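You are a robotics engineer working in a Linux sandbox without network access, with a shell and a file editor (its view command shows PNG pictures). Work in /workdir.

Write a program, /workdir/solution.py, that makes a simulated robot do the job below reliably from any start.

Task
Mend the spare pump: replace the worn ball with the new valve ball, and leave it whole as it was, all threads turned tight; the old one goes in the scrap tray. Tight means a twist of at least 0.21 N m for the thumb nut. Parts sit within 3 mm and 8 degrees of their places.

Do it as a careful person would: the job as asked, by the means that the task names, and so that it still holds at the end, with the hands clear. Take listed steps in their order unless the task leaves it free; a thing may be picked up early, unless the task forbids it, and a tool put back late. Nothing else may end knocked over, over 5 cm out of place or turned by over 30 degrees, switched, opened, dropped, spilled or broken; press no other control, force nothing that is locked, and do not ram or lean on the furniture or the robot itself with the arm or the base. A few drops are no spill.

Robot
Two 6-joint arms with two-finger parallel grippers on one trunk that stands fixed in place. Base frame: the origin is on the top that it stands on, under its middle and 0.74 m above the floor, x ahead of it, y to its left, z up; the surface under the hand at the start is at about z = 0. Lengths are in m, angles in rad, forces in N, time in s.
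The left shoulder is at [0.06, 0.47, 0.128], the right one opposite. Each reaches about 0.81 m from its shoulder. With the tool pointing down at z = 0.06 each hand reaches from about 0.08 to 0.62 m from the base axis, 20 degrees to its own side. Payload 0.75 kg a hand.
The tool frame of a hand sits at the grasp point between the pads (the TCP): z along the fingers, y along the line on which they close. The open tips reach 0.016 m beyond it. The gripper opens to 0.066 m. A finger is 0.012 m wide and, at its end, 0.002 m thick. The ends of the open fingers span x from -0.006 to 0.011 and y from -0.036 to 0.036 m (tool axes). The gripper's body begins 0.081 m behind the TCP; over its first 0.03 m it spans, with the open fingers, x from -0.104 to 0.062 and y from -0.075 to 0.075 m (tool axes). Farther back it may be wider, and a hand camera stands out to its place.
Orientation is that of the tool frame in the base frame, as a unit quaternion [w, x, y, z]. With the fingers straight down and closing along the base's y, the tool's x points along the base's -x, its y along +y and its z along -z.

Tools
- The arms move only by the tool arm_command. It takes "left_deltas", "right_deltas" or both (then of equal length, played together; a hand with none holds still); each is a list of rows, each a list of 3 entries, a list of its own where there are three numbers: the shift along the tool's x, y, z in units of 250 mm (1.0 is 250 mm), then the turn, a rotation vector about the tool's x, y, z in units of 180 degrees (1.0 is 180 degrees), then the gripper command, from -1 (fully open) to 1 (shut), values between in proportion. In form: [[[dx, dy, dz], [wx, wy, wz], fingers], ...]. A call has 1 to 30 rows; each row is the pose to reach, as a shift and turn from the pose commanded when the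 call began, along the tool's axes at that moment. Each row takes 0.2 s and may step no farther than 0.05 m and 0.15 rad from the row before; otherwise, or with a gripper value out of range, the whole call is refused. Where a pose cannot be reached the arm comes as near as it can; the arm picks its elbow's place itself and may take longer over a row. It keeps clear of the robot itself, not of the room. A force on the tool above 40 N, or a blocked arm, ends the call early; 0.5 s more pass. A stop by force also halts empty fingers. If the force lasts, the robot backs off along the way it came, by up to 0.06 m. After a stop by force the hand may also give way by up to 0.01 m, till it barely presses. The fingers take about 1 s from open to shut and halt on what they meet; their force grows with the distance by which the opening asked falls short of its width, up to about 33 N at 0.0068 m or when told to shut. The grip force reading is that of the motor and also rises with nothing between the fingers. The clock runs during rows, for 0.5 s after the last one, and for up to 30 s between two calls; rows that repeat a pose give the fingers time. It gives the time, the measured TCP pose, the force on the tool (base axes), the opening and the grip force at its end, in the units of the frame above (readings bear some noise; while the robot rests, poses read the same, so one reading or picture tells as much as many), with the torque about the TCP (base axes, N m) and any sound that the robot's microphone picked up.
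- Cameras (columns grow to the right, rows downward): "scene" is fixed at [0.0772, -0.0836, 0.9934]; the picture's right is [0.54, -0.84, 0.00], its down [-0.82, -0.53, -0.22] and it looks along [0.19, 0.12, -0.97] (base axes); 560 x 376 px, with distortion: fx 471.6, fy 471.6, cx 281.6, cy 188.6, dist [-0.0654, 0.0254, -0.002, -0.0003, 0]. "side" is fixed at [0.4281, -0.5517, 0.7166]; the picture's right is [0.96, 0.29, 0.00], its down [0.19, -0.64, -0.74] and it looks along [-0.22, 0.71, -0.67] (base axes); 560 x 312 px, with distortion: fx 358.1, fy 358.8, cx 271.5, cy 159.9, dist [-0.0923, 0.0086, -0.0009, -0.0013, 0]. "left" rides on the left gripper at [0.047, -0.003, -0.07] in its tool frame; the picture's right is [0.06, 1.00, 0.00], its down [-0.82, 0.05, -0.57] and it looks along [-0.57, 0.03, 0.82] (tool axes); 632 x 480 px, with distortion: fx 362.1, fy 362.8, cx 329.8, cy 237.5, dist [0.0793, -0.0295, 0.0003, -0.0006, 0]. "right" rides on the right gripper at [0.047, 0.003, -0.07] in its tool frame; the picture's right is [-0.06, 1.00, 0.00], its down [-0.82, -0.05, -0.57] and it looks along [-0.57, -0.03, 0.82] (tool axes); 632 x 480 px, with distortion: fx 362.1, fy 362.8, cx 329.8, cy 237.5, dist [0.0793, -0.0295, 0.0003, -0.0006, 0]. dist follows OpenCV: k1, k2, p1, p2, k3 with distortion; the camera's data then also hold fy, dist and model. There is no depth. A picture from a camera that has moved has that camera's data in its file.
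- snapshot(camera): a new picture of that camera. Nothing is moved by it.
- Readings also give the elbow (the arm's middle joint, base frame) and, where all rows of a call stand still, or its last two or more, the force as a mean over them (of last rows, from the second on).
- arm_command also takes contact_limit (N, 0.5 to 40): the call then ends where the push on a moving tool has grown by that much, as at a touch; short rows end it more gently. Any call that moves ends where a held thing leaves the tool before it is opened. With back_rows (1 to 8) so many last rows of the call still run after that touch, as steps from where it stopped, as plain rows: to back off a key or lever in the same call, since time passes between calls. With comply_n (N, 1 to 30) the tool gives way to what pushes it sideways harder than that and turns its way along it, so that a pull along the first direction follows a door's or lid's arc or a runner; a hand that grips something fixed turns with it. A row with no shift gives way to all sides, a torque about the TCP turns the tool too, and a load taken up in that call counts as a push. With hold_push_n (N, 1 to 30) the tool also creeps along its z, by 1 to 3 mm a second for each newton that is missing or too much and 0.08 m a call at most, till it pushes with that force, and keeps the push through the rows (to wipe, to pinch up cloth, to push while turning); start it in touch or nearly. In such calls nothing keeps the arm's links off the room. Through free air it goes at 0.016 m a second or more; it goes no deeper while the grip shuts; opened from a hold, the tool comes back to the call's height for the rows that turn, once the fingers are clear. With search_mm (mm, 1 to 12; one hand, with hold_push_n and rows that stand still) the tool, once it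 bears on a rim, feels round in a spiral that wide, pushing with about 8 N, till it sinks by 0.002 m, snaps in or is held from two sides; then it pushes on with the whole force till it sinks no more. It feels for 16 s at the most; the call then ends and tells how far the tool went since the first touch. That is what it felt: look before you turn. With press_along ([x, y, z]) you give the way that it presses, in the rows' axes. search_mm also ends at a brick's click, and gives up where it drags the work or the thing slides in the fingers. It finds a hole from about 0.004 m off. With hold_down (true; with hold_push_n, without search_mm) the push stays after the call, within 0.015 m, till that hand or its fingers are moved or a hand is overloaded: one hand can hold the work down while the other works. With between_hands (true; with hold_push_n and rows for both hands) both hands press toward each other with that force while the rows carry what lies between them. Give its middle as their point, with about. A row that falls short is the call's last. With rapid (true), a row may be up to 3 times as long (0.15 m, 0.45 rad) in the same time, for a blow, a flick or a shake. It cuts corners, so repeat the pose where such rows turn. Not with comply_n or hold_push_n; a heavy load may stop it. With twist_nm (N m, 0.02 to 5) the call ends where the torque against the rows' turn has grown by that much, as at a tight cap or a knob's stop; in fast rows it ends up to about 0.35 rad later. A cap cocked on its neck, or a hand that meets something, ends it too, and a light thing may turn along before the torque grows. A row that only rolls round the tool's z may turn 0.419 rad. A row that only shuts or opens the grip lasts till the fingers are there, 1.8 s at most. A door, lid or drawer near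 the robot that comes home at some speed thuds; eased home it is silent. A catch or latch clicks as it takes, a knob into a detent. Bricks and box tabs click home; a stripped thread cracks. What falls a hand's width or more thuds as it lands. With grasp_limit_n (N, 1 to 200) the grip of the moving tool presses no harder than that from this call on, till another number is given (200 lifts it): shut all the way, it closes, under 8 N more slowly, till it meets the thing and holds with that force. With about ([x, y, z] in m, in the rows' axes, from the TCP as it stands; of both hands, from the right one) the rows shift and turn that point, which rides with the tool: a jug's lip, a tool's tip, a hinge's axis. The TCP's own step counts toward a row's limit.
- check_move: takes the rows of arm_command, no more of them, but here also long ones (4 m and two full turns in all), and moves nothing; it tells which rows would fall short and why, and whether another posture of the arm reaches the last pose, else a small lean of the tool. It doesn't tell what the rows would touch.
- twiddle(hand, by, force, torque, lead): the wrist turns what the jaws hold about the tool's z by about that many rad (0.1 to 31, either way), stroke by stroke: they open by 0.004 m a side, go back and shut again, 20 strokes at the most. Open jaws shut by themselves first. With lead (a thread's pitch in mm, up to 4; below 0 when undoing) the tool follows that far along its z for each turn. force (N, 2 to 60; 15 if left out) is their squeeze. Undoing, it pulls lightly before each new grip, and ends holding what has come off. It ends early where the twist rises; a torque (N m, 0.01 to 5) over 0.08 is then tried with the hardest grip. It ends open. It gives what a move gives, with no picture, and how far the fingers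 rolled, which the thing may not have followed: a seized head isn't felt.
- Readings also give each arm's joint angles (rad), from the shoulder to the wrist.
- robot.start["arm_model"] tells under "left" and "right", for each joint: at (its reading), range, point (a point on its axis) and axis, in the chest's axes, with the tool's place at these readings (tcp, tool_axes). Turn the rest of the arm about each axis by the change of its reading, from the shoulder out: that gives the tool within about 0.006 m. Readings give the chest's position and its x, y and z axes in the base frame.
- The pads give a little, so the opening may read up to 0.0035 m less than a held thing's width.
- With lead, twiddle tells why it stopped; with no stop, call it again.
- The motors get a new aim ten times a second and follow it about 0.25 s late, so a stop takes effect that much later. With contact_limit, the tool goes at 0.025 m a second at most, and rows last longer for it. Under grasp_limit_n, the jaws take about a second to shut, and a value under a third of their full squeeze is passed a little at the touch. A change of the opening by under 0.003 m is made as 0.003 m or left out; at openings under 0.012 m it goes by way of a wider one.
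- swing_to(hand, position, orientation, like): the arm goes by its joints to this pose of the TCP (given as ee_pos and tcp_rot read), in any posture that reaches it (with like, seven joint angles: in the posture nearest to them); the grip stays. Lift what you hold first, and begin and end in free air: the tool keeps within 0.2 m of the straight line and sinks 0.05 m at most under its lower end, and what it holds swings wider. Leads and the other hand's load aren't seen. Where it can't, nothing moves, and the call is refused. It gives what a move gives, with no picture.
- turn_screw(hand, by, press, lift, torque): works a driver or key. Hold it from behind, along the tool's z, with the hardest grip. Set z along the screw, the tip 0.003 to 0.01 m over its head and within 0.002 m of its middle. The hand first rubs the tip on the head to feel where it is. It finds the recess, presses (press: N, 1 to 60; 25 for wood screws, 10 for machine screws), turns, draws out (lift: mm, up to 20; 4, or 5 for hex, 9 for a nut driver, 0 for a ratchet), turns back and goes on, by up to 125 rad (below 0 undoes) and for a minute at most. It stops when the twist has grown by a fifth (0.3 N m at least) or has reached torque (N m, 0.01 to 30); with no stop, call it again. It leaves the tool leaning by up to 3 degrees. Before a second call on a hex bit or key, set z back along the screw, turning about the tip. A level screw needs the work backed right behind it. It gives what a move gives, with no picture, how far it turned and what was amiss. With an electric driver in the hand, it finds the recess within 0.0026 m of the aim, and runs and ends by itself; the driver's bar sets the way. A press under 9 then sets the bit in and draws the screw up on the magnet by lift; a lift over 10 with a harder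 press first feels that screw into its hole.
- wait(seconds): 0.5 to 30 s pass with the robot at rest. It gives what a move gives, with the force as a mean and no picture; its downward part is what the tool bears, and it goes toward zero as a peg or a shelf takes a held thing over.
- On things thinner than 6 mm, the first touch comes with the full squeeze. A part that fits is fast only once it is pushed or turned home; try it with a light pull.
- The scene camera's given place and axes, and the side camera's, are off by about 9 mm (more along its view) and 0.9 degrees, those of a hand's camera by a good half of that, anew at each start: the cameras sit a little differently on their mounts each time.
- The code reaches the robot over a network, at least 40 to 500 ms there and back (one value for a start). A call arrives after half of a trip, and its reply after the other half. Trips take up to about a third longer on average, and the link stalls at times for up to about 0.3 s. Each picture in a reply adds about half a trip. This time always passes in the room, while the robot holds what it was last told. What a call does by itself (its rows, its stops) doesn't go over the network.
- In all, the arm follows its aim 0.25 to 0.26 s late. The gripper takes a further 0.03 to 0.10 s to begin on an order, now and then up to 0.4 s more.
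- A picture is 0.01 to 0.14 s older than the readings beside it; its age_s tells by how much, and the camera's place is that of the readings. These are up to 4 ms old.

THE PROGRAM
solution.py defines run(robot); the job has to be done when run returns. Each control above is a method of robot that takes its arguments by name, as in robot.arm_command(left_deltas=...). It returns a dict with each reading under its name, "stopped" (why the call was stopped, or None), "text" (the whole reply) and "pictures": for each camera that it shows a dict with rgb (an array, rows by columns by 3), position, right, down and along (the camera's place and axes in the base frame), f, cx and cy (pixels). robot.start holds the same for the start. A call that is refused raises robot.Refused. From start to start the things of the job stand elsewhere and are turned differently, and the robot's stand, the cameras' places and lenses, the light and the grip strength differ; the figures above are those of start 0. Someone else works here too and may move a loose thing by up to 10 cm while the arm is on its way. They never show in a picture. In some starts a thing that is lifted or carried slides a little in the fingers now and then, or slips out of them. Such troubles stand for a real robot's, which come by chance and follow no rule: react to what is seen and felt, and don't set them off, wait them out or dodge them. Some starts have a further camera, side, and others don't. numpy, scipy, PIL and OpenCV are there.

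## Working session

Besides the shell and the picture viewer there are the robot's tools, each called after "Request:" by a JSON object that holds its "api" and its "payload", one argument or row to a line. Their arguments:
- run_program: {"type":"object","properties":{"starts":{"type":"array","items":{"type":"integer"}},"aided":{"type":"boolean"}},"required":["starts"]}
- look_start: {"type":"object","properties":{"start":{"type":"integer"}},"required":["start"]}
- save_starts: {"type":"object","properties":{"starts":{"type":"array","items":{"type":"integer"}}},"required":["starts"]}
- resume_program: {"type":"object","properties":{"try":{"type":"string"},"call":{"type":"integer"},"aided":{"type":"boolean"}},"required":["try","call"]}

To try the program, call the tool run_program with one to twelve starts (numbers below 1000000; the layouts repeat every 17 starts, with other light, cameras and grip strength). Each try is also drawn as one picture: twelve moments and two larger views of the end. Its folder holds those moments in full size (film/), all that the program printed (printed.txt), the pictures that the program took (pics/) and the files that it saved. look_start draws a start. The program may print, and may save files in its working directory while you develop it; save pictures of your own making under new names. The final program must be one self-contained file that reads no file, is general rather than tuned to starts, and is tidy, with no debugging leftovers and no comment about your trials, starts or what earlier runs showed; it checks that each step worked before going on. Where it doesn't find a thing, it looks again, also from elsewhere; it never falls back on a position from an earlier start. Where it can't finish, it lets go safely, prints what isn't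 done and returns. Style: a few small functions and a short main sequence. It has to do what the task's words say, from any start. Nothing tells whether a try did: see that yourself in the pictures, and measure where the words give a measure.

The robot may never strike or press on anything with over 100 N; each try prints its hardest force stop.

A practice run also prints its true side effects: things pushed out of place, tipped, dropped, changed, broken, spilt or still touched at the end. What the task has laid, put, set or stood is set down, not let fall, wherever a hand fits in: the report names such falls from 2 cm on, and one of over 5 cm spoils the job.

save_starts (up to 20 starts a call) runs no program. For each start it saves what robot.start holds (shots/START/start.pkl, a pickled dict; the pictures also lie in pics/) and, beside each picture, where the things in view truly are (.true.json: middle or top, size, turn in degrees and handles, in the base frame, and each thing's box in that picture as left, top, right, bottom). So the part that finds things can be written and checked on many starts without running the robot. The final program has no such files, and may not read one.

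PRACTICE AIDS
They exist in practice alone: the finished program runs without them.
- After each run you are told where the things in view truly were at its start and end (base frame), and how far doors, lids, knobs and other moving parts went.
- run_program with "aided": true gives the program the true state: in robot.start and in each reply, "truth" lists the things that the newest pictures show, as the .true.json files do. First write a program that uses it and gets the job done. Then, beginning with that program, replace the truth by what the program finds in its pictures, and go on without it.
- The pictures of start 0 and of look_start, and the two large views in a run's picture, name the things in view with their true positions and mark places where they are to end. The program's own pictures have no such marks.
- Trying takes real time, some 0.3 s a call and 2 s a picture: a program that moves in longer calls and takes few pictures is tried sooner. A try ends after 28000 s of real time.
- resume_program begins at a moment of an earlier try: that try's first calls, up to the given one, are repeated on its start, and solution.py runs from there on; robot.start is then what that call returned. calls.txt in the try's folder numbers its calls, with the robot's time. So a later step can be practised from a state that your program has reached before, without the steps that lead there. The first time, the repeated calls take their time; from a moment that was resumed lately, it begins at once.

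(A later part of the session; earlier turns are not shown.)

```bash
cd /workdir && cat src/80_steps.py dev/m1.py
```

```text
# ---------------------------------------------------------------- handling parts

def reach_for(bench, part, prices):
    """Bring the open fingers round a part, looking at it on the way; returns the arm."""
    for _ in range(4):
        arm, grasp, _ = hover(bench, part, prices)
        arm.move(backed(part.frame @ grasp, 0.035))
        if spot(bench, arm, part, 0.008):
            arm.settle(backed(part.frame @ grasp, 0.02), 2 * MM, 5 * MM, 6)
            arm.settle(backed(part.frame @ grasp, 0.008), 2 * MM, 5 * MM, 2)
            arm.settle(part.frame @ grasp, MM, 1.5 * MM, 7)
            if (part.fitted or spot(bench, arm, part, 0.005)) and size(arm.miss(part.frame @ grasp)[:3]) < 5 * MM:
                return arm
        bench.failed.append(bench.chosen)
        arm.move(backed(arm.tool, 0.06))
    raise Mishap(f"the hand does not get to the {part.name}")


def lift_off(arm, part):
    """Grip a part and draw it clear of the pump; False where it is held fast."""
    arm.grip(part.width - PINCH, grasp_limit_n=200)
    st(arm, 'grip')  #D
    if abs(arm.width - part.width + 2 * MM) > 3.7 * MM:
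        raise Mishap(f"the fingers did not get hold of the {part.name}")
    arm.load, arm.hold, part.fitted = part, inv(arm.tool) @ part.frame, False
    if part.frame[2, 3] > DECK / 2 and not arm.lift(part.place[2, 3] + part.entry + 2 * MM - part.frame[2, 3]):
        arm.unload().fitted = True
    return not part.fitted


def pick_up(bench, part, prices):
    """Get a part into a hand, unless it is in one, and see how it is held; returns the arm."""
    if not bench.holder(part) and not lift_off(reach_for(bench, part, prices), part):
        raise Mishap(f"the {part.name} is stuck")
    check_hold(bench.holder(part))
    return bench.holder(part)


def let_go(arm):
    """Open the fingers round the load and draw back."""
    arm.unload()
    arm.nudge(UP * 2.5 * MM)
    arm.grip(arm.width + SLACK)
    st(arm, 'open')  #D
    arm.move(backed(arm.tool, 0.06))


def carry(bench, arm, frame, height):
    """Take the load to a height above a pose; returns the pose as turned to suit the hand."""
    tool = bench.choose(arm.load, arm.load.placings(frame, arm.hold), {arm: 0})[1]
    bench.visit(arm, raised(tool, height))
    return tool @ arm.hold


def set_down(arm, frame):
    """Put the load down by touch at a pose just below it."""
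    part, tool = arm.load, frame @ inv(arm.hold)
    arm.settle(raised(tool, 0.012), 3 * MM, 5 * MM, 3)
    if not arm.lower(raised(tool, -0.025)):
        raise Mishap(f"nothing bears the {part.name}")
    let_go(arm)
    part.frame = pose((*part.frame[:2, 3], part.bottom(frame) - part.bottom(np.eye(4))), UP * heading(part.frame))


def effort(bench, arm, frame):
    """What it costs an arm to stand its load at a pose; a wrist near the end of its range counts against it."""
    with contextlib.suppress(Mishap):
        ways = bench.ways(arm.load, arm.load.placings(frame, arm.hold), [arm])
        return min(cost + 3 * DEAR * (abs(arm.posture(tool)[5]) > 2) for cost, _, tool in ways)
    return np.inf


def free_place(bench, part, arms=None, helpers=()):
    """The arm and the pose on the bare table that suit a part best; any helpers have to reach it too."""
    arms = arms or [arm for arm, price in bench.prices(part, bench.pump @ part.place).items() if price < 3]
    askew = any(arm.load is part and not arm.holds_straight() for arm in arms)
    room, manifold, best = np.minimum(bench.room, bench.headroom - (0.09 if askew else 0.04)), bench.manifold, []
    if manifold.fitted and part is not manifold:
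        kept = free_place(bench, manifold)[1]
        room = np.minimum(room, MANIFOLD[0].at(kept).distances(GRID))
    for yaw in np.radians(np.arange(-90, 91, 15)) if part is manifold else [0]:
        end = np.int32(np.round(np.array([np.cos(yaw), -np.sin(yaw)]) * 21 * (part is manifold)))
        line = cv2.line(np.zeros((43, 43), np.uint8), (21 - end).tolist(), (21 + end).tolist(), 1)
        spare = cv2.erode(room, line) - (0.055 if part is manifold else 0.045)
        for arm in arms:
            spans = np.array([size(GRID[..., :2] - each.shoulder[:2]) for each in (arm, *helpers)])
            score = (np.minimum(3 * spare, 0.2 * spare).clip(max=0.006)
                     - 0.07 * size(GRID - bench.pump[:3, 3] - (0, arm.sign * 0.2, 0))
                     - (np.abs(spans - 0.38) - 0.12).clip(0).max(0) * (0.3 if helpers else 1)
                     - 0.004 * abs(yaw) - 0.1 * size(arm.shoulder - apply(bench.pump, part.place[:3, 3])))
            frame = pose(GRID.reshape(-1, 3)[score.argmax()], UP * yaw)
            best.append((score.max() - (effort(bench, arm, frame) / 1000 if askew else 0), arm, frame))
            best[-1] += (spare.ravel()[score.argmax()],)  #D
    say('free', part.name, [(e[1].side, e[2][:2, 3], round(np.degrees(heading(e[2]))), round(e[3], 3)) for e in [max(best, key=lambda entry: entry[0])]])  #D
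    arm, frame = max(best, key=lambda entry: entry[0])[1:3]
    return arm, raised(frame, -part.bottom(frame))


def park(bench, arm, helpers=()):
    """Stand the load on a free place on the table; one that is held askew comes to rest as it may."""
    part = arm.load
    frame = carry(bench, arm, free_place(bench, part, [arm], helpers)[1], 0.035)
    check_hold(arm)
    part.lost = not arm.holds_straight()
    set_down(arm, frame)
    spot(bench, arm, part)
    if part.lost:
        raise Mishap(f"the {part.name} is not where it was put")
    take_stock(bench)


def fetch(bench, part, frame):
    """Get a part straight into a hand that can put it at a pose; returns the arm."""
    prices = bench.prices(part, frame)
    for _ in range(4):
        arm = pick_up(bench, part, prices)
        if prices[arm] < DEAR and arm.holds_straight():
            return arm
        park(bench, arm, bench.arms if prices[arm] >= DEAR else ())
    raise Mishap(f"no hand gets a good grip on the {part.name}")


def take_off(bench, part):
    """Take a part off the pump and stand it on the table."""
    if part.shape is NUT and part.fitted:
        unscrew(bench, part)
    park(bench, pick_up(bench, part, bench.favour(free_place(bench, part)[0])))


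def scrap(bench, ball):
    """Lay a ball in the scrap tray."""
    for _ in range(4):
        if not (ball.fitted or bench.holder(ball)) and red_round(hover(bench, ball)[2], ball.frame, 11):
            return
        bench.tray = look_round(bench, find_tray, "scrap tray")
        target = raised(bench.tray, 4 * MM + BALL_RADIUS)
        arm = fetch(bench, ball, target)
        frame = carry(bench, arm, target, 0.045)
        if red_round(check_hold(arm).without(ball.solids()), frame, 40):
            set_down(arm, frame)
    raise Mishap(f"the {ball.name} is not in the scrap tray")


def line_up(bench, arm):
    """Bring the load just above its place on the pump; returns the pose that it is to have there.

    The manifold hides the pump from the hand's camera, so it is held a little aside for the first look.
    """
    part = arm.load
    frame = carry(bench, arm, bench.pump @ part.place, part.entry + 0.028 + 4 * MM * part.weight)
    if part.shape is MANIFOLD:
        arm.nudge(arm.tool[:3, 0] * (-0.028, -0.028, 0))
    bench.sight(arm, check_hold(arm), (0.004, 0.03))
    for height in (0.015, 0.006):
        goal = raised(frame, part.entry + height) @ inv(arm.hold)
        if not arm.holds_straight():
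            break
        arm.nudge(arm.miss(goal) * (1, 1, 0, 1, 1, 1))
        arm.lower(goal)
        with contextlib.suppress(Mishap):
            bench.sight(arm, check_hold(arm), (0.002, 0.01))
        cmp('held', bench, part, arm.tool @ arm.hold)  #D
    if not arm.holds_straight():
        raise Mishap(f"the {part.name} has shifted in the fingers")
    return frame


def insert(bench, arm, short):
    """Lower the load into its place on the pump, or to that far short of it, and let go.

    If it stops too soon, the hand takes another look at it and then, unless it is a ball, feels round for the place.
    """
    part, frame = arm.load, line_up(bench, arm)
    arm.lower(raised(frame, short - 0.008) @ inv(arm.hold))
    for attempt in range(2 if part.shape is BALL else 4):
        if attempt > 1:
            arm.send(np.zeros((5, 6)), hold_push_n=5, search_mm=4)
        if attempt:
            check_hold(arm)
            cmp('stuck', bench, part, arm.tool @ arm.hold)  #D
        off = gap(frame, arm.tool @ arm.hold)
        if off[2] < short + part.play and size(off[:2]) < 5 * MM:
            return let_go(arm)
    raise Mishap(f"the {part.name} does not go into its place")


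def inspect(bench, part, short):
    """See that a part sits in its place, or no more than that far short of it."""
    hover(bench, part, bench.favour(min(bench.arms, key=lambda arm: size(gap(arm.tool, part.frame)[:3]))))
    off = gap(bench.pump @ part.place, part.frame)
    part.fitted = bool(part.fitted and size(off[:2]) < 2.2 * MM and -3.5 * MM < off[2] < short + 3.5 * MM
                       and angle(part.frame[:3, 2], UP) < 0.06)
    if not part.fitted:
        raise Mishap(f"the {part.name} does not sit in its place")


def put_on(bench, part, short=0.0):
    """Bring a part to its place on the pump, or that far short of it; every other attempt takes a fresh grip."""
    if bench.holder(part) and not bench.attempt % 2:
        park(bench, bench.holder(part))
    if not part.fitted:
        insert(bench, fetch(bench, part, bench.pump @ part.place), short)
        part.frame, part.fitted, part.lost = raised(bench.pump @ part.place, short), True, False
    inspect(bench, part, short)


# ---------------------------------------------------------------- the nuts

def stroke(arm, nut, way, squeeze, **options):
    """Turn a nut by the wrist's whole range: off (way 1) or on (way -1)."""
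    arm.grip(nut.width + 10 * MM)
    miss = apply(nut.frame, UP * (nut.waist + PAD)) - arm.tool[:3, 3]
    st(arm, 'loose ' + str((miss * 1000).round(1)))  #D
    if size(miss * (1, 1, 0.5)) > MM:
        arm.nudge(miss / 2)
    arm.roll_to(-way * ROLL)
    if arm.stopped:
        raise Mishap(f"the hand cannot turn round the {nut.name}")
    arm.grip(nut.width - PINCH, grasp_limit_n=squeeze)
    arm.roll_to(way * ROLL, way * PITCH * UP, **options)
    st(arm, 'stroke')  #D
    height = nut.frame[2, 3] + (arm.posture(arm.read)[5] + way * ROLL) / (2 * np.pi) * PITCH
    nut.frame[2, 3] = np.clip(height, nut.place[2, 3], nut.place[2, 3] + THREAD)


def unscrew(bench, nut):
    """Turn a nut till it lifts off its stud."""
    arm = reach_for(bench, nut, bench.favour(bench.arms[bench.nuts.index(nut)]))
    for _ in range(12):
        stroke(arm, nut, 1, 200)
        if nut.frame[2, 3] - nut.place[2, 3] > THREAD - 0.6 * MM and lift_off(arm, nut):
            return
    raise Mishap(f"the {nut.name} does not come off")


def tighten(arm, nut):
    """Turn a nut on in small steps with the hardest grip; True once the twist is well above what counts as tight."""
    arm.grip(nut.width + 10 * MM)
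    arm.roll_to(0.5)
    arm.grip(nut.width - PINCH, grasp_limit_n=200)
    twists = [0.0]
    for _ in range(20):
        arm.roll_to(arm.posture(arm.aim)[5] - 0.03)
        twists.append(arm.torque[2])
        if np.mean(twists[-2:]) > 1.7 * TIGHT or len(twists) > 8 and max(twists) < TIGHT / 2:
            break
    say('tight', np.array(twists))  #D
    return np.convolve(twists, (0.5, 0.5)).max() > 1.35 * TIGHT


def screw_on(bench, nut):
    """Set a nut on its stud, run it down with a light grip and turn it tight."""
    put_on(bench, nut, THREAD)
    arm = reach_for(bench, nut, bench.favour(bench.arms[bench.nuts.index(nut)]))
    for _ in range(11):
        stroke(arm, nut, -1, 10 + 5 * bench.attempt, twist_nm=0.1)
        if arm.stopped and tighten(arm, nut):
            break
    else:
        raise Mishap(f"the {nut.name} does not get tight")
    arm.grip(nut.width + SLACK)
    arm.move(backed(arm.tool, 0.06))
    inspect(bench, nut, THREAD)
    if nut.frame[2, 3] > nut.place[2, 3] + 0.55 * THREAD:
        take_off(bench, nut)
        raise Mishap(f"the {nut.name} jammed before it was home")


# ---------------------------------------------------------------- the job

def withdraw(bench):
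    """Open the fingers that hold no load and take the arms out of the way."""
    for arm in bench.arms:
        if not arm.load and arm.holding():
            arm.grip(min(WIDE, arm.width + 12 * MM))
    bench.make_way()


def persist(bench, step, part):
    """Do a step, starting it afresh after a mishap."""
    bench.failed = []
    for attempt in range(8):
        bench.attempt = attempt
        try:
            if attempt:
                withdraw(bench)
            return step(bench, part)
        except (Mishap, bench.robot.Refused) as mishap:
            print(f"Mishap: {mishap}.")
            bench.failed.append(bench.chosen)
            say('MISHAP', mishap)  #D
    raise Trouble("a step failed again and again")


def cage_in(bench, ball):
    """Put the cage over the new ball, and see that the ball is still under it."""
    cage = bench.cages[0]
    put_on(bench, cage)
    if redness(bench, cage) > HUES[ball.colour][0] / 3:
        persist(bench, take_off, cage)
        persist(bench, put_on, ball)
        raise Mishap(f"the {ball.name} did not show in its cage")


def lay_aside(bench, arm):
    """Lower the load, just as it is held, onto what is below the arm's home."""
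    bench.make_way()
    arm.move(raised(arm.tool, 0.08 - arm.load.bottom(arm.load.frame)))
    if arm.lower(raised(arm.tool, -0.1)):
        let_go(arm)


def clear_hands(bench):
    """Put down whatever is still held and withdraw."""
    for put_down, arm in itertools.product((park, lay_aside), bench.arms):
        with contextlib.suppress(Trouble, bench.robot.Refused):
            if arm.load:
                put_down(bench, arm)
    with contextlib.suppress(Trouble, bench.robot.Refused):
        withdraw(bench)


def plan(bench):
    """The steps, each with its part. The other cage is only checked, and the left nut is tried again at the end."""
    left_nut, right_nut = bench.nuts
    cage, other_cage = bench.cages
    return [(find, bench.new_ball),
            (take_off, left_nut), (take_off, right_nut), (take_off, bench.manifold),
            (single_out, bench.worn_ball), (take_off, cage), (scrap, bench.worn_ball),
            (put_on, bench.new_ball), (cage_in, bench.new_ball), (put_on, other_cage), (put_on, bench.manifold),
            (screw_on, left_nut), (screw_on, right_nut), (screw_on, left_nut)]


def run(robot):
    bench = Bench(robot)
    steps = plan(bench)
    try:
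        while steps:
            persist(bench, *steps[0])
            steps.pop(0)
        print("The pump is mended.")
    except (Trouble, robot.Refused) as trouble:
        undone = "; ".join(f"{step.__name__.replace('_', ' ')} the {part.name}" for step, part in steps)
        print(f"Stopped: {trouble}. Not done: {undone}.")
    clear_hands(bench)
```

```bash
cd /workdir && cat src/60_bench.py && cat final.sh mk.sh ed.py && cat dev/head.py
```

```text
# ---------------------------------------------------------------- what the robot knows of the bench

LEANS = np.radians([0, 12, -12, 24, -24, 36, -36])
PAD = 9 * MM  # how far beyond the TCP a part is gripped
SLACK, PINCH = 14 * MM, 10 * MM  # the opening asked for, over and under a part's width
DEAR, BLOCKED = 30, 220  # the costs of a poor and of an impossible choice


class Part:
    """A loose part: place is where it belongs on the pump, frame where it is, unless it is lost.

    It is gripped waist above its origin, where it is girth across. Lifted by entry from its place, it is clear
    of its neighbours; from play above it, it settles by itself. tilts are the angles at which it can come to rest.
    """

    def __init__(self, name, shape, colour, y, z, waist, girth, entry, play, tilts=(), weight=0.0):
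        self.name, self.shape, self.colour, self.weight = name, shape, colour, weight
        self.waist, self.girth, self.entry, self.play = waist * MM, girth * MM, entry * MM, play * MM
        self.place, self.tilts = pose((0, y, z)), np.radians(tilts)
        self.middle = UP * np.vstack([solid.corners for solid in shape])[:, 2].mean()
        self.frame, self.fitted, self.lost = self.place, True, shape is BALL

    @property
    def on_edge(self):
        return self.shape is MANIFOLD and self.frame[2, 2] < 0.5

    @property
    def width(self):
        return PLATE if self.on_edge else self.girth

    def solids(self):
        return placed(self.shape, self.frame)

    def bottom(self, frame):
        return min(apply(frame, solid.corners)[:, 2].min() for solid in self.shape)

    def yaws(self, frame):
        """The turns about the upright that leave the part at this pose looking the same."""
        return np.radians(np.arange(-180, 180, 15 if self.shape is not MANIFOLD and abs(frame[2, 2]) > 0.97 else 180))

    def grasps(self):
        """Tool poses that have the part between the pads and clear what it rests on, each with a cost."""
        waist, points = apply(self.frame, UP * self.waist), hand_points(self.width + SLACK)
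        floor, axis = self.bottom(self.frame), self.frame[:3, 2]
        rolls = LEANS[:5] if self.shape is not MANIFOLD and abs(axis[2]) < 0.7 else [0]
        for yaw, lean, roll in itertools.product(self.yaws(self.frame), LEANS, rolls):
            tool = downward(waist, heading(self.frame) + yaw) @ pose(turn=(0, lean, 0))
            tool = backed(nudged(tool, np.r_[0, 0, 0, roll * axis]), PAD)
            tool = raised(tool, max(0, floor + 2.5 * MM - apply(tool, points)[:, 2].min()))
            if self.shape is BALL:
                yield tool, 6 * abs(lean)
            elif not (lean and self.fitted):
                yield tool, 30 * angle(-tool[:3, 2], axis) + 15 * abs(roll)

    def edge_grasps(self):
        """The same for the upper edge of the manifold's plate."""
        side = np.sign(self.frame[2, 0])
        edge = self.frame @ pose((side * 0.024, 0, PLATE / 2), (0, -side * np.pi / 2, 0))
        for roll, lean in itertools.product((np.pi / 2, -np.pi / 2), LEANS):
            yield edge @ pose(turn=UP * roll) @ pose(turn=(0, lean, 0)), 30 * abs(lean)

    def placings(self, frame, hold):
        """Tool poses that stand the part, held like that, at a pose or as near to upright as can be, with costs."""
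        floor, most = self.bottom(frame), np.radians(52) if self.shape is MANIFOLD else LEANS.max()
        keeps_heading = self.shape is MANIFOLD or self.shape is CAGE and floor > DECK / 2
        for yaw, lean in itertools.product(self.yaws(frame), LEANS if self.shape is BALL else [0]):
            tool = frame @ pose(turn=UP * yaw) @ pose(turn=(0, lean, 0)) @ inv(hold)
            excess = unit(lean_of(tool)) * max(0, size(lean_of(tool)) - most)
            tool = nudged(tool @ hold, np.r_[0, 0, 0, -excess]) @ inv(hold)
            yield raised(tool, floor - self.bottom(tool @ hold)), 6 * abs(lean) + 15 * abs(yaw) * keeps_heading


class Bench:
    """The arms, the pump with its parts and the things round it."""

    def __init__(self, robot):
        self.robot = robot
        self.arms = [Arm(robot, side) for side in ("left", "right")]
        self.nuts = [Part(name, NUT, "brass", y, DECK + PLATE, 17, 27, 15, 3, (68, 90, 180))
                     for name, y in (("left nut", STUD_Y), ("right nut", -STUD_Y))]
        self.cages = [Part(name, CAGE, "white", y, DECK + COLLAR, 20, 34, 23, 3, (90, 180))
                      for name, y in (("cage", -SEAT_Y), ("other cage", SEAT_Y))]
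        self.manifold = Part("manifold", MANIFOLD, "slate", 0, DECK, 57, 30, 38, 6.5, (27, -27, 95, -95), weight=5)
        self.worn_ball = Part("worn ball", BALL, "wood", -SEAT_Y, DECK + 20 * MM, 2, 22, 3, 9)
        self.new_ball = Part("new ball", BALL, "green", -SEAT_Y, DECK + 20 * MM, 0, 22, 3, 9)
        self.new_ball.fitted = False
        self.parts = [*self.nuts, *self.cages, self.manifold, self.worn_ball, self.new_ball]
        self.pump = self.tray = self.rest = self.leaflet = self.room = self.headroom = None
        self.scene_error = np.zeros(3)
        self.attempt, self.chosen, self.failed = 0, np.eye(4), []

    def assembly(self, but=None):
        """The pump as it stands now."""
        if self.pump is None:
            return []
        return sum((part.solids() for part in self.parts if part.fitted and not part.lost and part is not but),
                   placed(BODY, self.pump))

    def obstacles(self, but=None):
        things = [(WALLS, self.pump), (LEAFLET, self.leaflet), (TRAY, self.tray), (REST, self.rest)]
        things += [(part.shape, part.frame) for part in self.parts
                   if not (part.fitted or part.lost or part is but or self.holder(part))]
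        return sum((placed(*thing) for thing in things if thing[1] is not None), ROBOT + self.assembly(but))

    def holder(self, part):
        return next((arm for arm in self.arms if arm.load is part), None)

    def clearances(self, arm, tools):
        """The room that a hand and its load have at each of some poses."""
        load = placed(arm.load.shape, arm.hold) if arm.load else []
        points = np.vstack([hand_points(arm.width if load else WIDE), *(solid.corners for solid in load)])
        points = np.array([apply(tool, points) for tool in tools])
        return np.min([solid.distances(points) for solid in self.obstacles()], (0, 2))

    def corridor(self, arm, goal, height):
        """The room that a hand and its load have along the way to a goal, when they cross at a height."""
        _, up, over = arm.route(goal, height)
        return self.clearances(arm, [up, *arm.path(up, [over])])

    def crossing(self, arm, goal):
        """The height at which to cross to a goal; a light load goes no higher than what is on the way calls for."""
        height = CRUISE + 0.4 * arm.hold[2, 3]
        if arm.load and not (arm.load.weight or arm.load.lost):
            while height > 0.14 and self.corridor(arm, raised(goal, -SAG), height - 5 * MM - SAG).min() > 0.025:
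                height -= 5 * MM
            say('carry', arm.load.name, np.round([arm.tool[2, 3], height, goal[2, 3]], 3))  #D
        return height

    def travel(self, arm, goal):
        """Take a hand to a pose, by a detour where the straight way is narrower than its ends."""
        height = self.crossing(arm, goal)
        (out, up, over), room = arm.route(goal, height), self.corridor(arm, goal, height)
        detour = np.array([0.17, 0.2 * arm.sign, max(up[2, 3], over[2, 3])])
        narrow = bool(room.min() < min(0.04, room[0], room[-1]) - 0.015)
        if narrow: say('DROP detour', room.min())  #D
        arm.move(out, up, *[downward(detour, arm.bearing(detour))] * narrow, over, goal)

    def make_way(self, arm=None):
        """Take the arms home, all but one."""
        for other in self.arms:
            if other is not arm:
                if size(gap(other.tool, other.home)[:3]) > 0.05:
                    self.travel(other, other.home)
                other.steady()

    def visit(self, arm, goal):
        self.make_way(arm)
        self.travel(arm, goal)

    def overview(self, camera="scene"):
        """A picture from a fixed camera, with the arms out of the way."""
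        self.make_way()
        picture = Picture(self.robot.snapshot(camera=camera)["pictures"][camera])
        picture.frame = nudged(picture.frame, -self.scene_error * (camera == "scene"))
        return picture

    def stand_pump(self, frame):
        self.pump = pose(frame[:3, 3] * (1, 1, 0), UP * heading(frame))
        for part in self.parts:
            part.frame = self.pump @ part.place

    def sight(self, arm, picture, leeway=(0.008, 0.05)):
        """Learn from the hand's picture of the pump where the tool truly is."""
        seen, _ = locate(picture.without(arm.load.solids() if arm.load else []),
                         placed(self.assembly(), inv(arm.tool)), inv(arm.mount), np.repeat(leeway, 3))
        if seen is None:
            raise Mishap(f"the {arm.side} hand's camera does not make out the pump")
        arm.tool = arm.tool @ inv(arm.mount @ seen)
        picture.frame = arm.tool @ arm.mount
        arm.mind_load()
        say('err', arm.side, g6(arm.error.ravel()))  #D

    def ways(self, part, options, arms):
        """For (tool pose, cost) options, the (cost, arm, tool pose) within reach.

        Lack of room adds to the cost, and so does likeness to a pose that has failed.
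        """
        ways = [(cost, arm, tool) for tool, cost in options for arm in arms
                if arm.reaches(tool) and arm.reaches(backed(tool, 0.04))]
        if not ways:
            raise Mishap(f"no hand reaches the place for the {part.name}")
        hand = hand_points(part.width + SLACK)
        points = np.array([[apply(backed(tool, back), hand) for _, _, tool in ways] for back in (0, 0.06)])
        room, entrance = np.min([solid.distances(points) for solid in self.obstacles(part)], 0)
        extras = np.sum(np.exp(-room / (7 * MM)) + 10 * (room < MM), 1) + BLOCKED * (entrance.min(1) < 3 * MM)
        extras += 45 * np.exp(-room[:, hand[:, 2] < -0.05].min(1).clip(-4 * MM) / (5 * MM))
        for other in self.failed:
            extras += [12 * np.exp(-size(gap(tool, other) * np.repeat((20, 5), 3))) for _, _, tool in ways]
        return [(cost + extra + arm.strain(backed(tool, part.entry + 0.03)), arm, tool)
                for (cost, arm, tool), extra in zip(ways, extras)]

    def prices(self, part, frame):
        """What it costs each arm to put a part at a pose, more than it costs the better one."""
        ways = self.ways(part, part.placings(frame, inv(downward(UP * (part.waist + PAD)))), self.arms)
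        costs = {arm: min([way[0] for way in ways if way[1] is arm], default=np.inf) for arm in self.arms}
        return {arm: min(cost - min(costs.values()), DEAR) for arm, cost in costs.items()}

    def choose(self, part, options, prices):
        """The best arm and tool pose among the options; prices tells which arms may serve, and at what cost."""
        for cost, arm, tool in sorted(self.ways(part, options, prices), key=lambda way: way[0] + prices[way[1]])[:40]:
            if cost < BLOCKED and arm.clears_base(tool):
                say('plan', part.name, arm.side, round(cost, 1), np.degrees(arm.posture(tool)[3:]).round())  #D
                self.chosen = tool
                return arm, tool
        raise Mishap(f"there is no room for a hand round the {part.name}")

    def favour(self, *arms):
        return {arm: 0 if arm in arms else DEAR for arm in self.arms}
#!/bin/bash
cat dev/head.py src/[0-8]*.py dev/m1.py | grep -v '#D$' > solution.py
python3 -m py_compile solution.py
awk 'length>120{print FILENAME": "NR": "length}' solution.py
grep -nE "\b(say|st|tr|cmp|DEBUG|g6|truth|open)\(" solution.py
python3 - <<'P'
import ast,collections,builtins,symtable
src=open('solution.py').read(); T=ast.parse(src)
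loads=collections.Counter(n.id for n in ast.walk(T) if isinstance(n,ast.Name) and isinstance(n.ctx,ast.Load))
attrs=collections.Counter(n.attr for n in ast.walk(T) if isinstance(n,ast.Attribute) and isinstance(n.ctx,ast.Load))
top=symtable.symtable(src,'s','exec'); G={s.get_name() for s in top.get_symbols() if s.is_assigned() or s.is_imported()}
print('unused globals',[g for g in G if not loads[g]])
print('unused methods',[f.name for c in T.body if isinstance(c,ast.ClassDef) for f in c.body if isinstance(f,ast.FunctionDef) and not attrs[f.name] and f.name!='__init__'])
print('unused attrs',{n.attr for n in ast.walk(T) if isinstance(n,ast.Attribute) and isinstance(n.ctx,ast.Store) and not attrs[n.attr]})
for f in ast.walk(T):
    if isinstance(f,ast.FunctionDef):
        N=[n for n in ast.walk(f) if isinstance(n,ast.Name)]
        un=({n.id for n in N if isinstance(n.ctx,ast.Store)}|{a.arg for a in f.args.args})-{n.id for n in N if isinstance(n.ctx,ast.Load)}-{'_','self'}
        if un: print('unused in',f.name,un)
def walk(t):
    for s in t.get_symbols():
        if s.is_global() and s.get_name() not in G and not hasattr(builtins,s.get_name()): print('undefined',t.get_name(),s.get_name())
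    for c in t.get_children(): walk(c)
walk(top)
print(len(src.split('\n')),'lines; longest functions',sorted([(f.end_lineno-f.lineno+1,f.name) for f in ast.walk(T) if isinstance(f,ast.FunctionDef)])[-6:])
P
#!/bin/bash
# mk.sh main.py [rec path] [calls]
( cat src/[0-8]*.py $1; if [ -n "$2" ]; then echo "REPLAY=('/workdir/runs/$2/rec.pkl',$3)"; else echo "REPLAY=()"; fi; cat dev/rec.py ) > solution.py
python3 -m py_compile solution.py; date
import glob
def rep(a,b,n=1):
    hits=[f for f in glob.glob('/workdir/src/*.py') if a in open(f).read()]
    assert len(hits)==1,(hits,a); s=open(hits[0]).read(); assert s.count(a)==n,(s.count(a),a); open(hits[0],'w').write(s.replace(a,b))
def fn(name,new):
    """replace a whole def (by name) with new text"""
    import ast
    hits=[]
    for f in glob.glob('/workdir/src/*.py'):
        for node in ast.walk(ast.parse(open(f).read())):
            if isinstance(node,(ast.FunctionDef,ast.ClassDef)) and node.name==name: hits.append((f,node))
    assert len(hits)==1,(name,hits); f,node=hits[0]; L=open(f).read().split('\n')
    L[node.lineno-1:node.end_lineno]=new.strip('\n').split('\n'); open(f,'w').write('\n'.join(L))
"""Mend the spare pump: put the new valve ball in place of the worn one.

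The thumb nuts, the manifold and the worn ball's cage come off and are stood on free places on the table. The worn
ball goes into the scrap tray and the new one onto its seat; then the parts go back and the nuts are turned tight.

Things are found by colour in the fixed cameras and measured by fitting their shapes to the edges in a hand's camera.
The pump is fixed to the table, so the sight of it also tells how far a hand truly is from its readings.
A step that does not check out is begun afresh from where the parts then are.
"""
```

```bash
cd /workdir && cat src/70_find.py src/50_scene.py
```

```text
# ---------------------------------------------------------------- finding things

def views(bench):
    """Pictures of the table, from the fixed cameras and then from the hands."""
    for camera in ("scene", "side"):
        if camera in bench.robot.start["pictures"]:
            yield bench.overview(camera)
    for arm, y in itertools.product(bench.arms, (0.25, 0.1)):
        bench.visit(arm, downward((0.19, y * arm.sign, 0.29)))
        yield arm.look()


def look_round(bench, finder, name):
    for picture in views(bench):
        frame = finder(picture)
        if frame is not None:
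            return frame
    raise Mishap(f"the {name} is nowhere to be seen")


def take_stock(bench):
    """Note where the things round the pump are and how much room the bare table has; returns the picture."""
    picture = bench.overview()
    bench.leaflet = find_leaflet(picture)
    picture = picture.without(placed(LEAFLET, bench.leaflet) + bench.assembly(), 1)
    bench.tray = find_tray(picture)
    bench.rest = find_slab(picture, coloured(picture, "wood"), 0.02, 0.075, 0.01)
    ball = bench.new_ball
    if ball.lost and not bench.holder(ball):
        for place in patches(picture, ball.colour, BALL_RADIUS, 1.5, 10)[:1]:
            ball.frame, ball.lost = pose(place), False
    tall = [solid for solid in bench.obstacles() if solid.corners[:, 2].min() < 0.08 < solid.corners[:, 2].max()]
    bench.headroom = np.min([solid.distances(GRID + UP * 0.08) for solid in tall], 0)
    bench.room = np.minimum(bare_table(picture.without(bench.obstacles(), 0)), size(GRID - ball.frame[:3, 3]) - 0.045)
    return picture


def pin_pump(bench, arm):
    """Correct the pump's place by a look along it, from farther back at later attempts; True if it hardly moved."""
    distance = 0.15 + 0.01 * bench.attempt
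    bench.visit(arm, bench.pump @ downward((0, arm.sign * distance, CRUISE), -arm.sign * np.pi / 2))
    bench.sight(arm, arm.look(), (0.02, 0.06))
    shift = -arm.error_at(arm.read)[:3]
    bench.stand_pump(nudged(bench.pump, shift))
    arm.error[0, :2] = 0
    say('pump', bench.pump[:2, 3], heading(bench.pump))  #D
    return size(shift[:2]) < 8 * MM


def find(bench, ball):
    """Set up the cameras and find the pump, the things round it and the new ball."""
    bench.make_way()
    for arm in bench.arms:
        arm.error[:] = 0
        arm.calibrate()
    seen = look_round(bench, find_pump, "pump")
    bench.stand_pump(seen)
    if not any(pin_pump(bench, bench.arms[bench.attempt % 2]) for _ in range(3)):
        raise Mishap("the looks at the pump do not agree")
    bench.scene_error += gap(bench.pump, seen)[:3]
    take_stock(bench)
    if ball.lost:
        hover(bench, ball)


def leeway_of(part, shift, tilt):
    return [shift] * 3 + ([1e-4] * 3 if part.shape is BALL else [tilt, tilt, 0.1 if part.shape is MANIFOLD else 1e-4])


def merit(part, frame, share):
    """How well a part fits at a pose, from the share of its edges that were found; less if it dips into the table."""
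    return share + 10 * min(0, part.bottom(frame))


def measure(picture, part, frame, shift, tilt):
    """A part's pose from a picture (or None), sought round the given one, and its merit."""
    seen, share = locate(picture, part.shape, inv(picture.frame) @ frame, leeway_of(part, shift, tilt))
    return (None, 0.0) if seen is None else (picture.frame @ seen, merit(part, picture.frame @ seen, share))


def traces(bench, picture, part):
    """Poses, on the table or on the pump's deck, at which a picture shows something of a part's colour and size."""
    for level in (0, DECK + 0.004, DECK + 0.018):
        if part.shape is MANIFOLD:
            frames = [find_slab(picture, coloured(picture, part.colour), 0.027, half, level + height)
                      for half, height in ((0.128, PLATE), (0.078, 0.035))]
        else:
            frames = [pose(place * (1, 1, 0)) for place in patches(picture, part.colour, level + 0.018, 1.2, 20)[:8]]
        for frame in frames:
            if frame is not None and (not level or np.all(np.abs((inv(bench.pump) @ frame)[:2, 3]) < (0.04, 0.14))):
                yield raised(frame, level)


def resting_poses(part, spot):
    """The ways in which a part may lie at a spot; the long manifold is taken to point about as it did."""
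    if part.shape is MANIFOLD:
        slides, yaws = (0, 0.04, -0.04), [np.pi * (spot[:3, 1] @ part.frame[:3, 1] < 0)]
    else:
        slides, yaws = [0], np.radians(np.arange(0, 360, 30))
    for tilt, slide in itertools.product((0, *part.tilts), slides):
        for yaw in yaws if abs(np.cos(tilt)) < 0.99 else yaws[:1]:
            frame = pose((0, slide, 0), UP * yaw) @ pose(turn=(0, tilt, 0)) @ pose(-part.middle)
            yield spot @ raised(frame, -part.bottom(frame))


def footing(part, frame):
    """The spot on which a part rests at a pose."""
    return pose((*apply(frame, part.middle)[:2], part.bottom(frame)), UP * heading(frame))


def twins(bench, part):
    """The parts of the same shape whose places are known."""
    return [other for other in bench.parts if other is not part and not other.lost and other.shape is part.shape]


def plausible(bench, picture, part, frame):
    """Whether a part can be at a pose, and the picture has its colour there."""
    middle = apply(frame, part.middle)
    return (all(solid.distances(middle) > -5 * MM for solid in placed(BODY, bench.pump)) and middle[0] > GRID[0, 0, 0]
            and all(size(middle - apply(twin.frame, twin.middle)) > 18 * MM for twin in twins(bench, part))
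            and looks(picture, placed(part.shape, frame), part.colour))


def recognise(bench, picture, part, hints):
    """The pose at which a picture shows a part, however it lies; or None. hints are spots worth a try."""
    drawings = [] if part.shape is MANIFOLD else placed(LEAFLET, bench.leaflet)
    picture = picture.without(sum((twin.solids() for twin in twins(bench, part)), drawings))
    maps, best = edge_maps(picture), (0.5, None)

    def edges(eye):
        return outline(part.shape, eye)

    spots = *hints, *traces(bench, picture, part)
    for frame in itertools.chain([part.frame], *(resting_poses(part, spot) for spot in spots)):
        distance = size(gap(picture.frame, frame)[:3])
        reach = int(70 if part.shape is MANIFOLD else min(70, 8 / distance))
        for guess in shifted_guesses(picture, maps, edges, inv(picture.frame) @ frame, reach, int(distance < 0.52)):
            seen, share = fit_edges(picture, edges, guess, leeway_of(part, 0.005, 0.14), (reach // 5, 5, 3, 2, 2))
            DEBUG(picture, part.shape, seen, share, None)  #D
            share *= picture.clear(picture.pixels(apply(seen, edges(inv(seen)[:3, 3])[0]))).mean() ** 0.3
            score = merit(part, picture.frame @ seen, share)
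            if share > 0.62 and score > best[0] and plausible(bench, picture, part, picture.frame @ seen):
                best = score, picture.frame @ seen
    say('recognised', part.name, best[0])  #D
    return best[1]


def lookout(bench, place):
    """An arm and a tool pose from which its camera sees a place, or None."""
    arms = sorted(bench.arms, key=lambda arm: size(arm.shoulder - place))
    for back, roll, arm in itertools.product((0.04, 0.12), (0, 0.8, -0.8, 1.6, -1.6, 2.4, -2.4), arms):
        tool = downward(place * (1, 1, 0) + UP * CRUISE, arm.bearing(place) + roll) @ pose((back, 0, 0))
        if arm.reaches(tool) and bench.clearances(arm, [tool])[0] > 0.03:
            return arm, tool
    return None


def whereabouts(bench, part):
    """Poses at which a part may be: the last known one, then whatever a search in widening circles turns up."""
    last = part.frame[:3, 3]
    if not part.lost:
        yield part.frame
    hints = traces(bench, take_stock(bench).without(bench.obstacles(), 0), part)
    sweep = map(pose, GRID[24:120:26, 20::25].reshape(-1, 3))
    hints, sweep = (sorted(spots, key=lambda spot: size(spot[:3, 3] - last)) for spots in (hints, sweep))
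    on_pump = [raised(footing(part, bench.pump @ part.place), part.entry * share) for share in (0, 0.5, 0.9)]
    for arm, tool in filter(None, (lookout(bench, spot[:3, 3]) for spot in (pose(last), *hints[:2], *sweep))):
        arm.opening = WIDE
        bench.visit(arm, tool)
        frame = recognise(bench, arm.look(), part, hints[:2] + on_pump)
        cmp('found', bench, part, frame)  #D
        if frame is not None:
            yield frame


def gauge(picture, part, frame):
    """The pose of a part at rest, sought round the given one and, if it is loose, end for end as well; or None."""
    standing = frame[2, 2] > 0.99 and frame[2, 3] < 0.03
    leeway = (0.003, 0.015) if part.fitted else (0.01, 0.025 if standing else 0.12)
    frame, score = measure(picture, part, frame, *leeway)
    if frame is None or part.fitted or np.pi not in part.tilts:
        return frame
    other, rival = measure(picture, part, frame @ pose(2 * part.middle, (0, np.pi, 0)), *leeway)
    say('flip', round(score, 2), round(rival, 2))  #D
    return other if rival > score + 0.06 else frame


def spot(bench, arm, part, tolerance=0.015):
    """Look at a part and note where it is; returns the picture if that is about where it was thought to be."""
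    picture, expected = arm.look(), part.frame
    if part.fitted:
        bench.sight(arm, picture)
    frame = None if part.lost else gauge(picture, part, expected)
    if frame is None:
        part.fitted, part.lost = False, True
        frame = recognise(bench, picture, part, [footing(part, expected)])
        frame = None if frame is None else gauge(picture, part, frame)
    cmp('spot', bench, part, frame)  #D
    if frame is None:
        return None
    part.frame, part.lost = frame, False
    return picture if size(gap(expected, frame)[:3]) < tolerance and expected[:3, 2] @ frame[:3, 2] > 0.9 else None


def swung(tool, lean):
    """A tool pose turned about the line between its pads."""
    return tool @ pose(UP * PAD, (0, lean, 0)) @ pose(-UP * PAD)


def grasp_for(bench, part, prices):
    """The arm that is to take a part, and its grasp in the part's frame."""
    arm, tool = bench.choose(part, part.edge_grasps() if part.on_edge else part.grasps(), prices or bench.favour())
    if part is bench.manifold and not (part.fitted or part.on_edge):
        tool = swung(tool, arm.peep)
    return arm, inv(part.frame) @ tool


def hover(bench, part, prices=None):
    """Find a part and bring an open hand over it; returns the arm, its grasp and a picture."""
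    trouble = Trouble(f"the {part.name} is nowhere to be seen")
    for frame in whereabouts(bench, part):
        part.frame = frame
        for _ in range(3):
            try:
                arm, grasp = grasp_for(bench, part, prices)
            except Mishap as mishap:
                if not part.lost:
                    raise
                trouble = mishap
                break
            arm.opening = part.width + SLACK
            bench.visit(arm, backed(part.frame @ grasp, 0.06))
            picture = spot(bench, arm, part)
            if picture:
                return arm, grasp, picture
            if part.lost:
                break
    raise trouble


def check_hold(arm):
    """See how the load sits in the fingers, and mark it as lost if that does not show; returns the picture."""
    part, picture = arm.load, arm.look()
    between = copy.copy(picture)
    between.blind = picture.blind * (part.shape is MANIFOLD)
    for swing in (0, 0.3, -0.3, 0.7, -0.7):
        frame, _ = measure(between, part, swung(arm.tool, swing) @ arm.hold, 0.003, 0.06)
        part.lost = frame is None
        if not part.lost:
            say('hold', g6(gap(arm.hold, inv(arm.tool) @ frame)), (inv(arm.tool) @ frame)[:3, 2:].T.ravel())  #D
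            part.frame, arm.hold = frame, inv(arm.tool) @ frame
            break
    if part.shape is BALL:
        arm.hold[:3, :3] = downward(UP)[:3, :3]
    return picture


def redness(bench, cage):
    """Look down into a cage: the hue where its ball sits, below zero for green."""
    picture = hover(bench, cage)[2]
    inside = picture.mask(cage.solids()[1:2]) & picture.mask(placed(BALL, raised(cage.frame, 12 * MM)))
    say('redness', np.median(picture.hue[inside > 0], 0))  #D
    return np.median(picture.hue[inside > 0, 0])


def single_out(bench, ball):
    """Note which of the two cages holds the ball that is not green."""
    left, right = (redness(bench, cage) for cage in reversed(bench.cages))
    if not abs(left - right) > 0.25:
        raise Mishap("the worn ball cannot be told from the sound one")
    if left > right:
        for part in (*bench.cages, ball, bench.new_ball):
            part.place[1, 3] *= -1
    for part in (*bench.cages, ball):
        part.frame, part.fitted, part.lost = bench.pump @ part.place, True, False


def red_round(picture, frame, margin):
    """Whether what shows within so many pixels of a ball at this pose is the tray's red."""
    ball = placed(BALL, frame)
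    picture = picture.without(ball)
    ring = (picture.mask(ball, margin) > 0) & (picture.blind == 0)
    say('red', ring.sum(), coloured(picture, "red")[ring].mean())  #D
    return ring.any() and coloured(picture, "red")[ring].mean() > 0.7


# ---------------------------------------------------------------- the table

CELL = 0.005
GRID = np.dstack(np.meshgrid(np.arange(-0.06, 0.66, CELL), np.arange(-0.6, 0.6, CELL), 0, indexing="ij"))


def bare_table(picture):
    """For each grid cell, how far the bare table reaches round it."""
    pixels = picture.shows_at(GRID)
    tone = sample(cv2.GaussianBlur(picture.tone, (0, 0), 1), pixels)
    slope = np.hypot(*map(contrast, np.gradient(tone, axis=(0, 1))))
    even = (slope < max(0.018, 3 * np.median(slope))) & picture.clear(pixels)
    _, labels, stats, _ = cv2.connectedComponentsWithStats(cv2.medianBlur(even.astype(np.uint8), 3), connectivity=4)
    areas = np.r_[0, stats[1:, cv2.CC_STAT_AREA]]
    table = areas[labels] > areas.max() / 6
    return cv2.distanceTransform(np.pad(table, 1).astype(np.uint8), cv2.DIST_L2, 5)[1:-1, 1:-1] * CELL


def find_leaflet(picture):
    """The pose at which the leaflet's border is brighter inside than outside."""
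    rise = unit(np.array([0.138, 0, 0.265]))
    border = [((-0.096, y, 0), rise) for y in np.linspace(-0.19, 0.19, 14)]
    border += [((-0.096, 0.21 * side, 0) + rise * up, (0, -side, 0))
               for side in (1, -1) for up in np.linspace(0.02, 0.2, 6)]
    points, inward = np.moveaxis(np.array(border), 1, 0)
    places = GRID[70::2, 60:-60:2].reshape(-1, 1, 3)
    grey = picture.tone.mean(2)
    best = []
    for yaw in np.radians(np.arange(-45, 46, 2)):
        inner, outer = (sample(grey, picture.shows_at(places + apply(pose(turn=UP * yaw), points + inward * step)))
                        for step in (0.007, -0.011))
        score = (inner - outer).clip(-0.05, 0.08).mean(1)
        best.append((score.max(), pose(places[score.argmax(), 0], UP * yaw)))
    return max(best, key=lambda entry: entry[0])[1]


def find_slab(picture, marked, half_x, half_y, height):
    """The pose of a level rectangle that the marked pixels fill at a height, or None."""
    pixels = picture.shows_at(GRID + UP * height)
    evidence = np.float32((2 * sample(np.float32(marked), pixels) - 1) * picture.clear(pixels))
    offsets = GRID[:61, :61] - GRID[30, 30]
    best = [(0.3, None)]
    for yaw in np.radians(np.arange(-90, 90, 2)):
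        out = (np.abs(apply(pose(turn=-UP * yaw), offsets)[..., :2]) - (half_x, half_y)).max(2)
        inside, wider = ((0.5 - (out - margin) / CELL).clip(0, 1) for margin in (0, 0.015))
        score = (cv2.filter2D(evidence, -1, inside, borderType=cv2.BORDER_CONSTANT)
                 - cv2.filter2D(evidence.clip(0), -1, wider - inside, borderType=cv2.BORDER_CONSTANT)) / inside.sum()
        best.append((score.max(), pose(GRID.reshape(-1, 3)[score.argmax()], UP * yaw)))
    return max(best, key=lambda entry: entry[0])[1]


def find_tray(picture):
    return find_slab(picture, coloured(picture, "red"), 0.045, 0.06, 0.02)


def find_pump(picture):
    """The pose of the whole pump, from the manifold's plate with the nuts on it, or None."""
    nuts = [solid for y in (STUD_Y, -STUD_Y) for solid in placed(NUT, pose((0, y, DECK + PLATE)))]
    whole, leeway = BODY + placed(MANIFOLD, pose(UP * DECK)) + nuts, (0.01, 0.01, 0.01, 0.005, 0.005, 0.1)
    slate, brass = coloured(picture, "slate"), coloured(picture, "brass")
    for _ in range(4):
        frame = find_slab(picture, slate | brass, 0.027, 0.128, DECK + PLATE)
        if frame is None:
            break
        seen, _ = locate(picture, whole, inv(picture.frame) @ frame, leeway, 0.6, (4, 3, 2, 2))
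        if seen is not None: say('brass', brass[picture.mask(placed(nuts, picture.frame @ seen)) > 0].mean())  #D
        if seen is not None and np.any(brass & picture.mask(placed(nuts, picture.frame @ seen))):
            return picture.frame @ seen
        slate &= picture.mask(placed(whole, frame), 4) == 0
    return None
```

```bash
cd /workdir && ls runs | tail -30; ls runs/040_start118; grep -n "MISHAP\|Stopped" runs/040_start118/printed.txt | tail -12; grep -n "robot's body" runs/040_start118/calls.txt | head -3 | cut -c1-700; cat dev/rec.py
```

```text
039_start258
039_start259
039_start260
039_start261
039_start262
039_start263
039_start264
039_start265
040_start118
040_start119
040_start120
040_start121
040_start122
040_start123
040_start124
040_start125
040_start126
040_start127
040_start128
040_start133
041_start106
041_start109
041_start121
041_start17
041_start206
041_start214
041_start217
041_start237
041_start238
041_start239
calls.txt
film
film.png
log.txt
pics
printed.txt
rec.pkl
solution.py
10:Stopped: a step failed again and again. Not done: cage in the new ball; put on the other cage; put on the manifold; screw on the left nut; screw on the right nut; screw on the left nut.


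import pickle, os, time, traceback, zlib
np.set_printoptions(precision=4, suppress=True, linewidth=200)
def v(x,n=1): return ','.join(f'{a:.{n}f}' for a in x)
def g6(d): return f"{v(d[:3]*1000)} {v(np.degrees(d[3:]))}"
class Rec:
    def __init__(s, robot, replay=None, upto=0):
        s.robot=robot; s.Refused=getattr(robot,'Refused',KeyError); s.n=0; s.t=0; s.old=[]; s.upto=upto
        if replay:
            f=open(replay,'rb')
            while True:
                try: s.old.append(pickle.load(f))
                except EOFError: break
        s.start=s.old[0] if s.old else robot.start
        s.f=open('rec.pkl' if robot else os.devnull,'wb'); pickle.dump(s.start,s.f); s.truth=s.start.get('truth')
    def __getattr__(s,name):
        def call(**kw):
            s.n+=1
            if s.n<=s.upto:
                n0,kw0,r=s.old[s.n]
                assert n0==name,(s.n,n0,name)
            else:
                try: r=getattr(s.robot,name)(**kw)
                except s.Refused as e:
                    s.n-=1; print('REFUSED',name,e); raise
            pickle.dump((name,kw,r),s.f); s.f.flush()
            s.t=r.get('time',s.t)
            if 'truth' in r: s.truth=r['truth']
            if name!='snapshot':
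                extra=[l for l in r['text'].split('\n') if not l.startswith(('left_','right_','chest','time','left joints','right joints','truth'))]
                if extra and s.n>s.upto*bool(s.robot): say(name,extra)
            return r
        return call
def say(*a):
    print(f'#{REC.n} {REC.t}',*a,file=LOGF,flush=True)
_run=run
def run(robot):
    global REC,LOGF
    LOGF=open('log.txt','w') if robot else None
    REC=Rec(robot,*REPLAY); t=time.time()
    try: _run(REC)
    except Exception: say(traceback.format_exc()); print(traceback.format_exc().split("\n")[-2])
    print('wall',round(time.time()-t),'cpu',round(time.process_time()), time.strftime('%X'))

def DEBUG(picture,shape,found,share,information): say('fit',len(shape),round(float(share),2))
def st(a,tag=''): say(tag,a.side[0],f'z{a.tool[2,3]*1000:.1f}','lag',v(gap(a.aim,a.read)[:3]*1000,0),'f',v(a.force,0),'tq',a.torque[2],'w',round(a.width*1000,1))
def tr(*names): say([(t['name'],t['centre'],t['yaw'],t['tilt']) for t in REC.truth or [] if 'centre' in t and any(n in t['name'] for n in names)])
def cmp(tag,bench,part,frame):
    if frame is None: return say(tag,part.name,'NOT SEEN')
    rel=inv(bench.pump)@frame; txt=f"{(rel[:3,3]*1000).round(1)} tilt {np.degrees(rel[:2,2]).round(1)} yaw {np.degrees(heading(rel)):.1f}"
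    if REC.truth:
        c=[t for t in REC.start['truth'] if t['name']=='manifold'][0]['centre']; c=np.array([c[0],c[1],0])
        T=[(np.array(t['centre'])-c,t['tilt']) for t in REC.truth if 'centre' in t and part.name.split()[-1]==t['name'].split()[-1]]
        if T: t=min(T,key=lambda t:size(t[0]-rel[:3,3])); txt+=f" true {(t[0]*1000).round()} {t[1]}"
    say(tag,part.name,txt)
```

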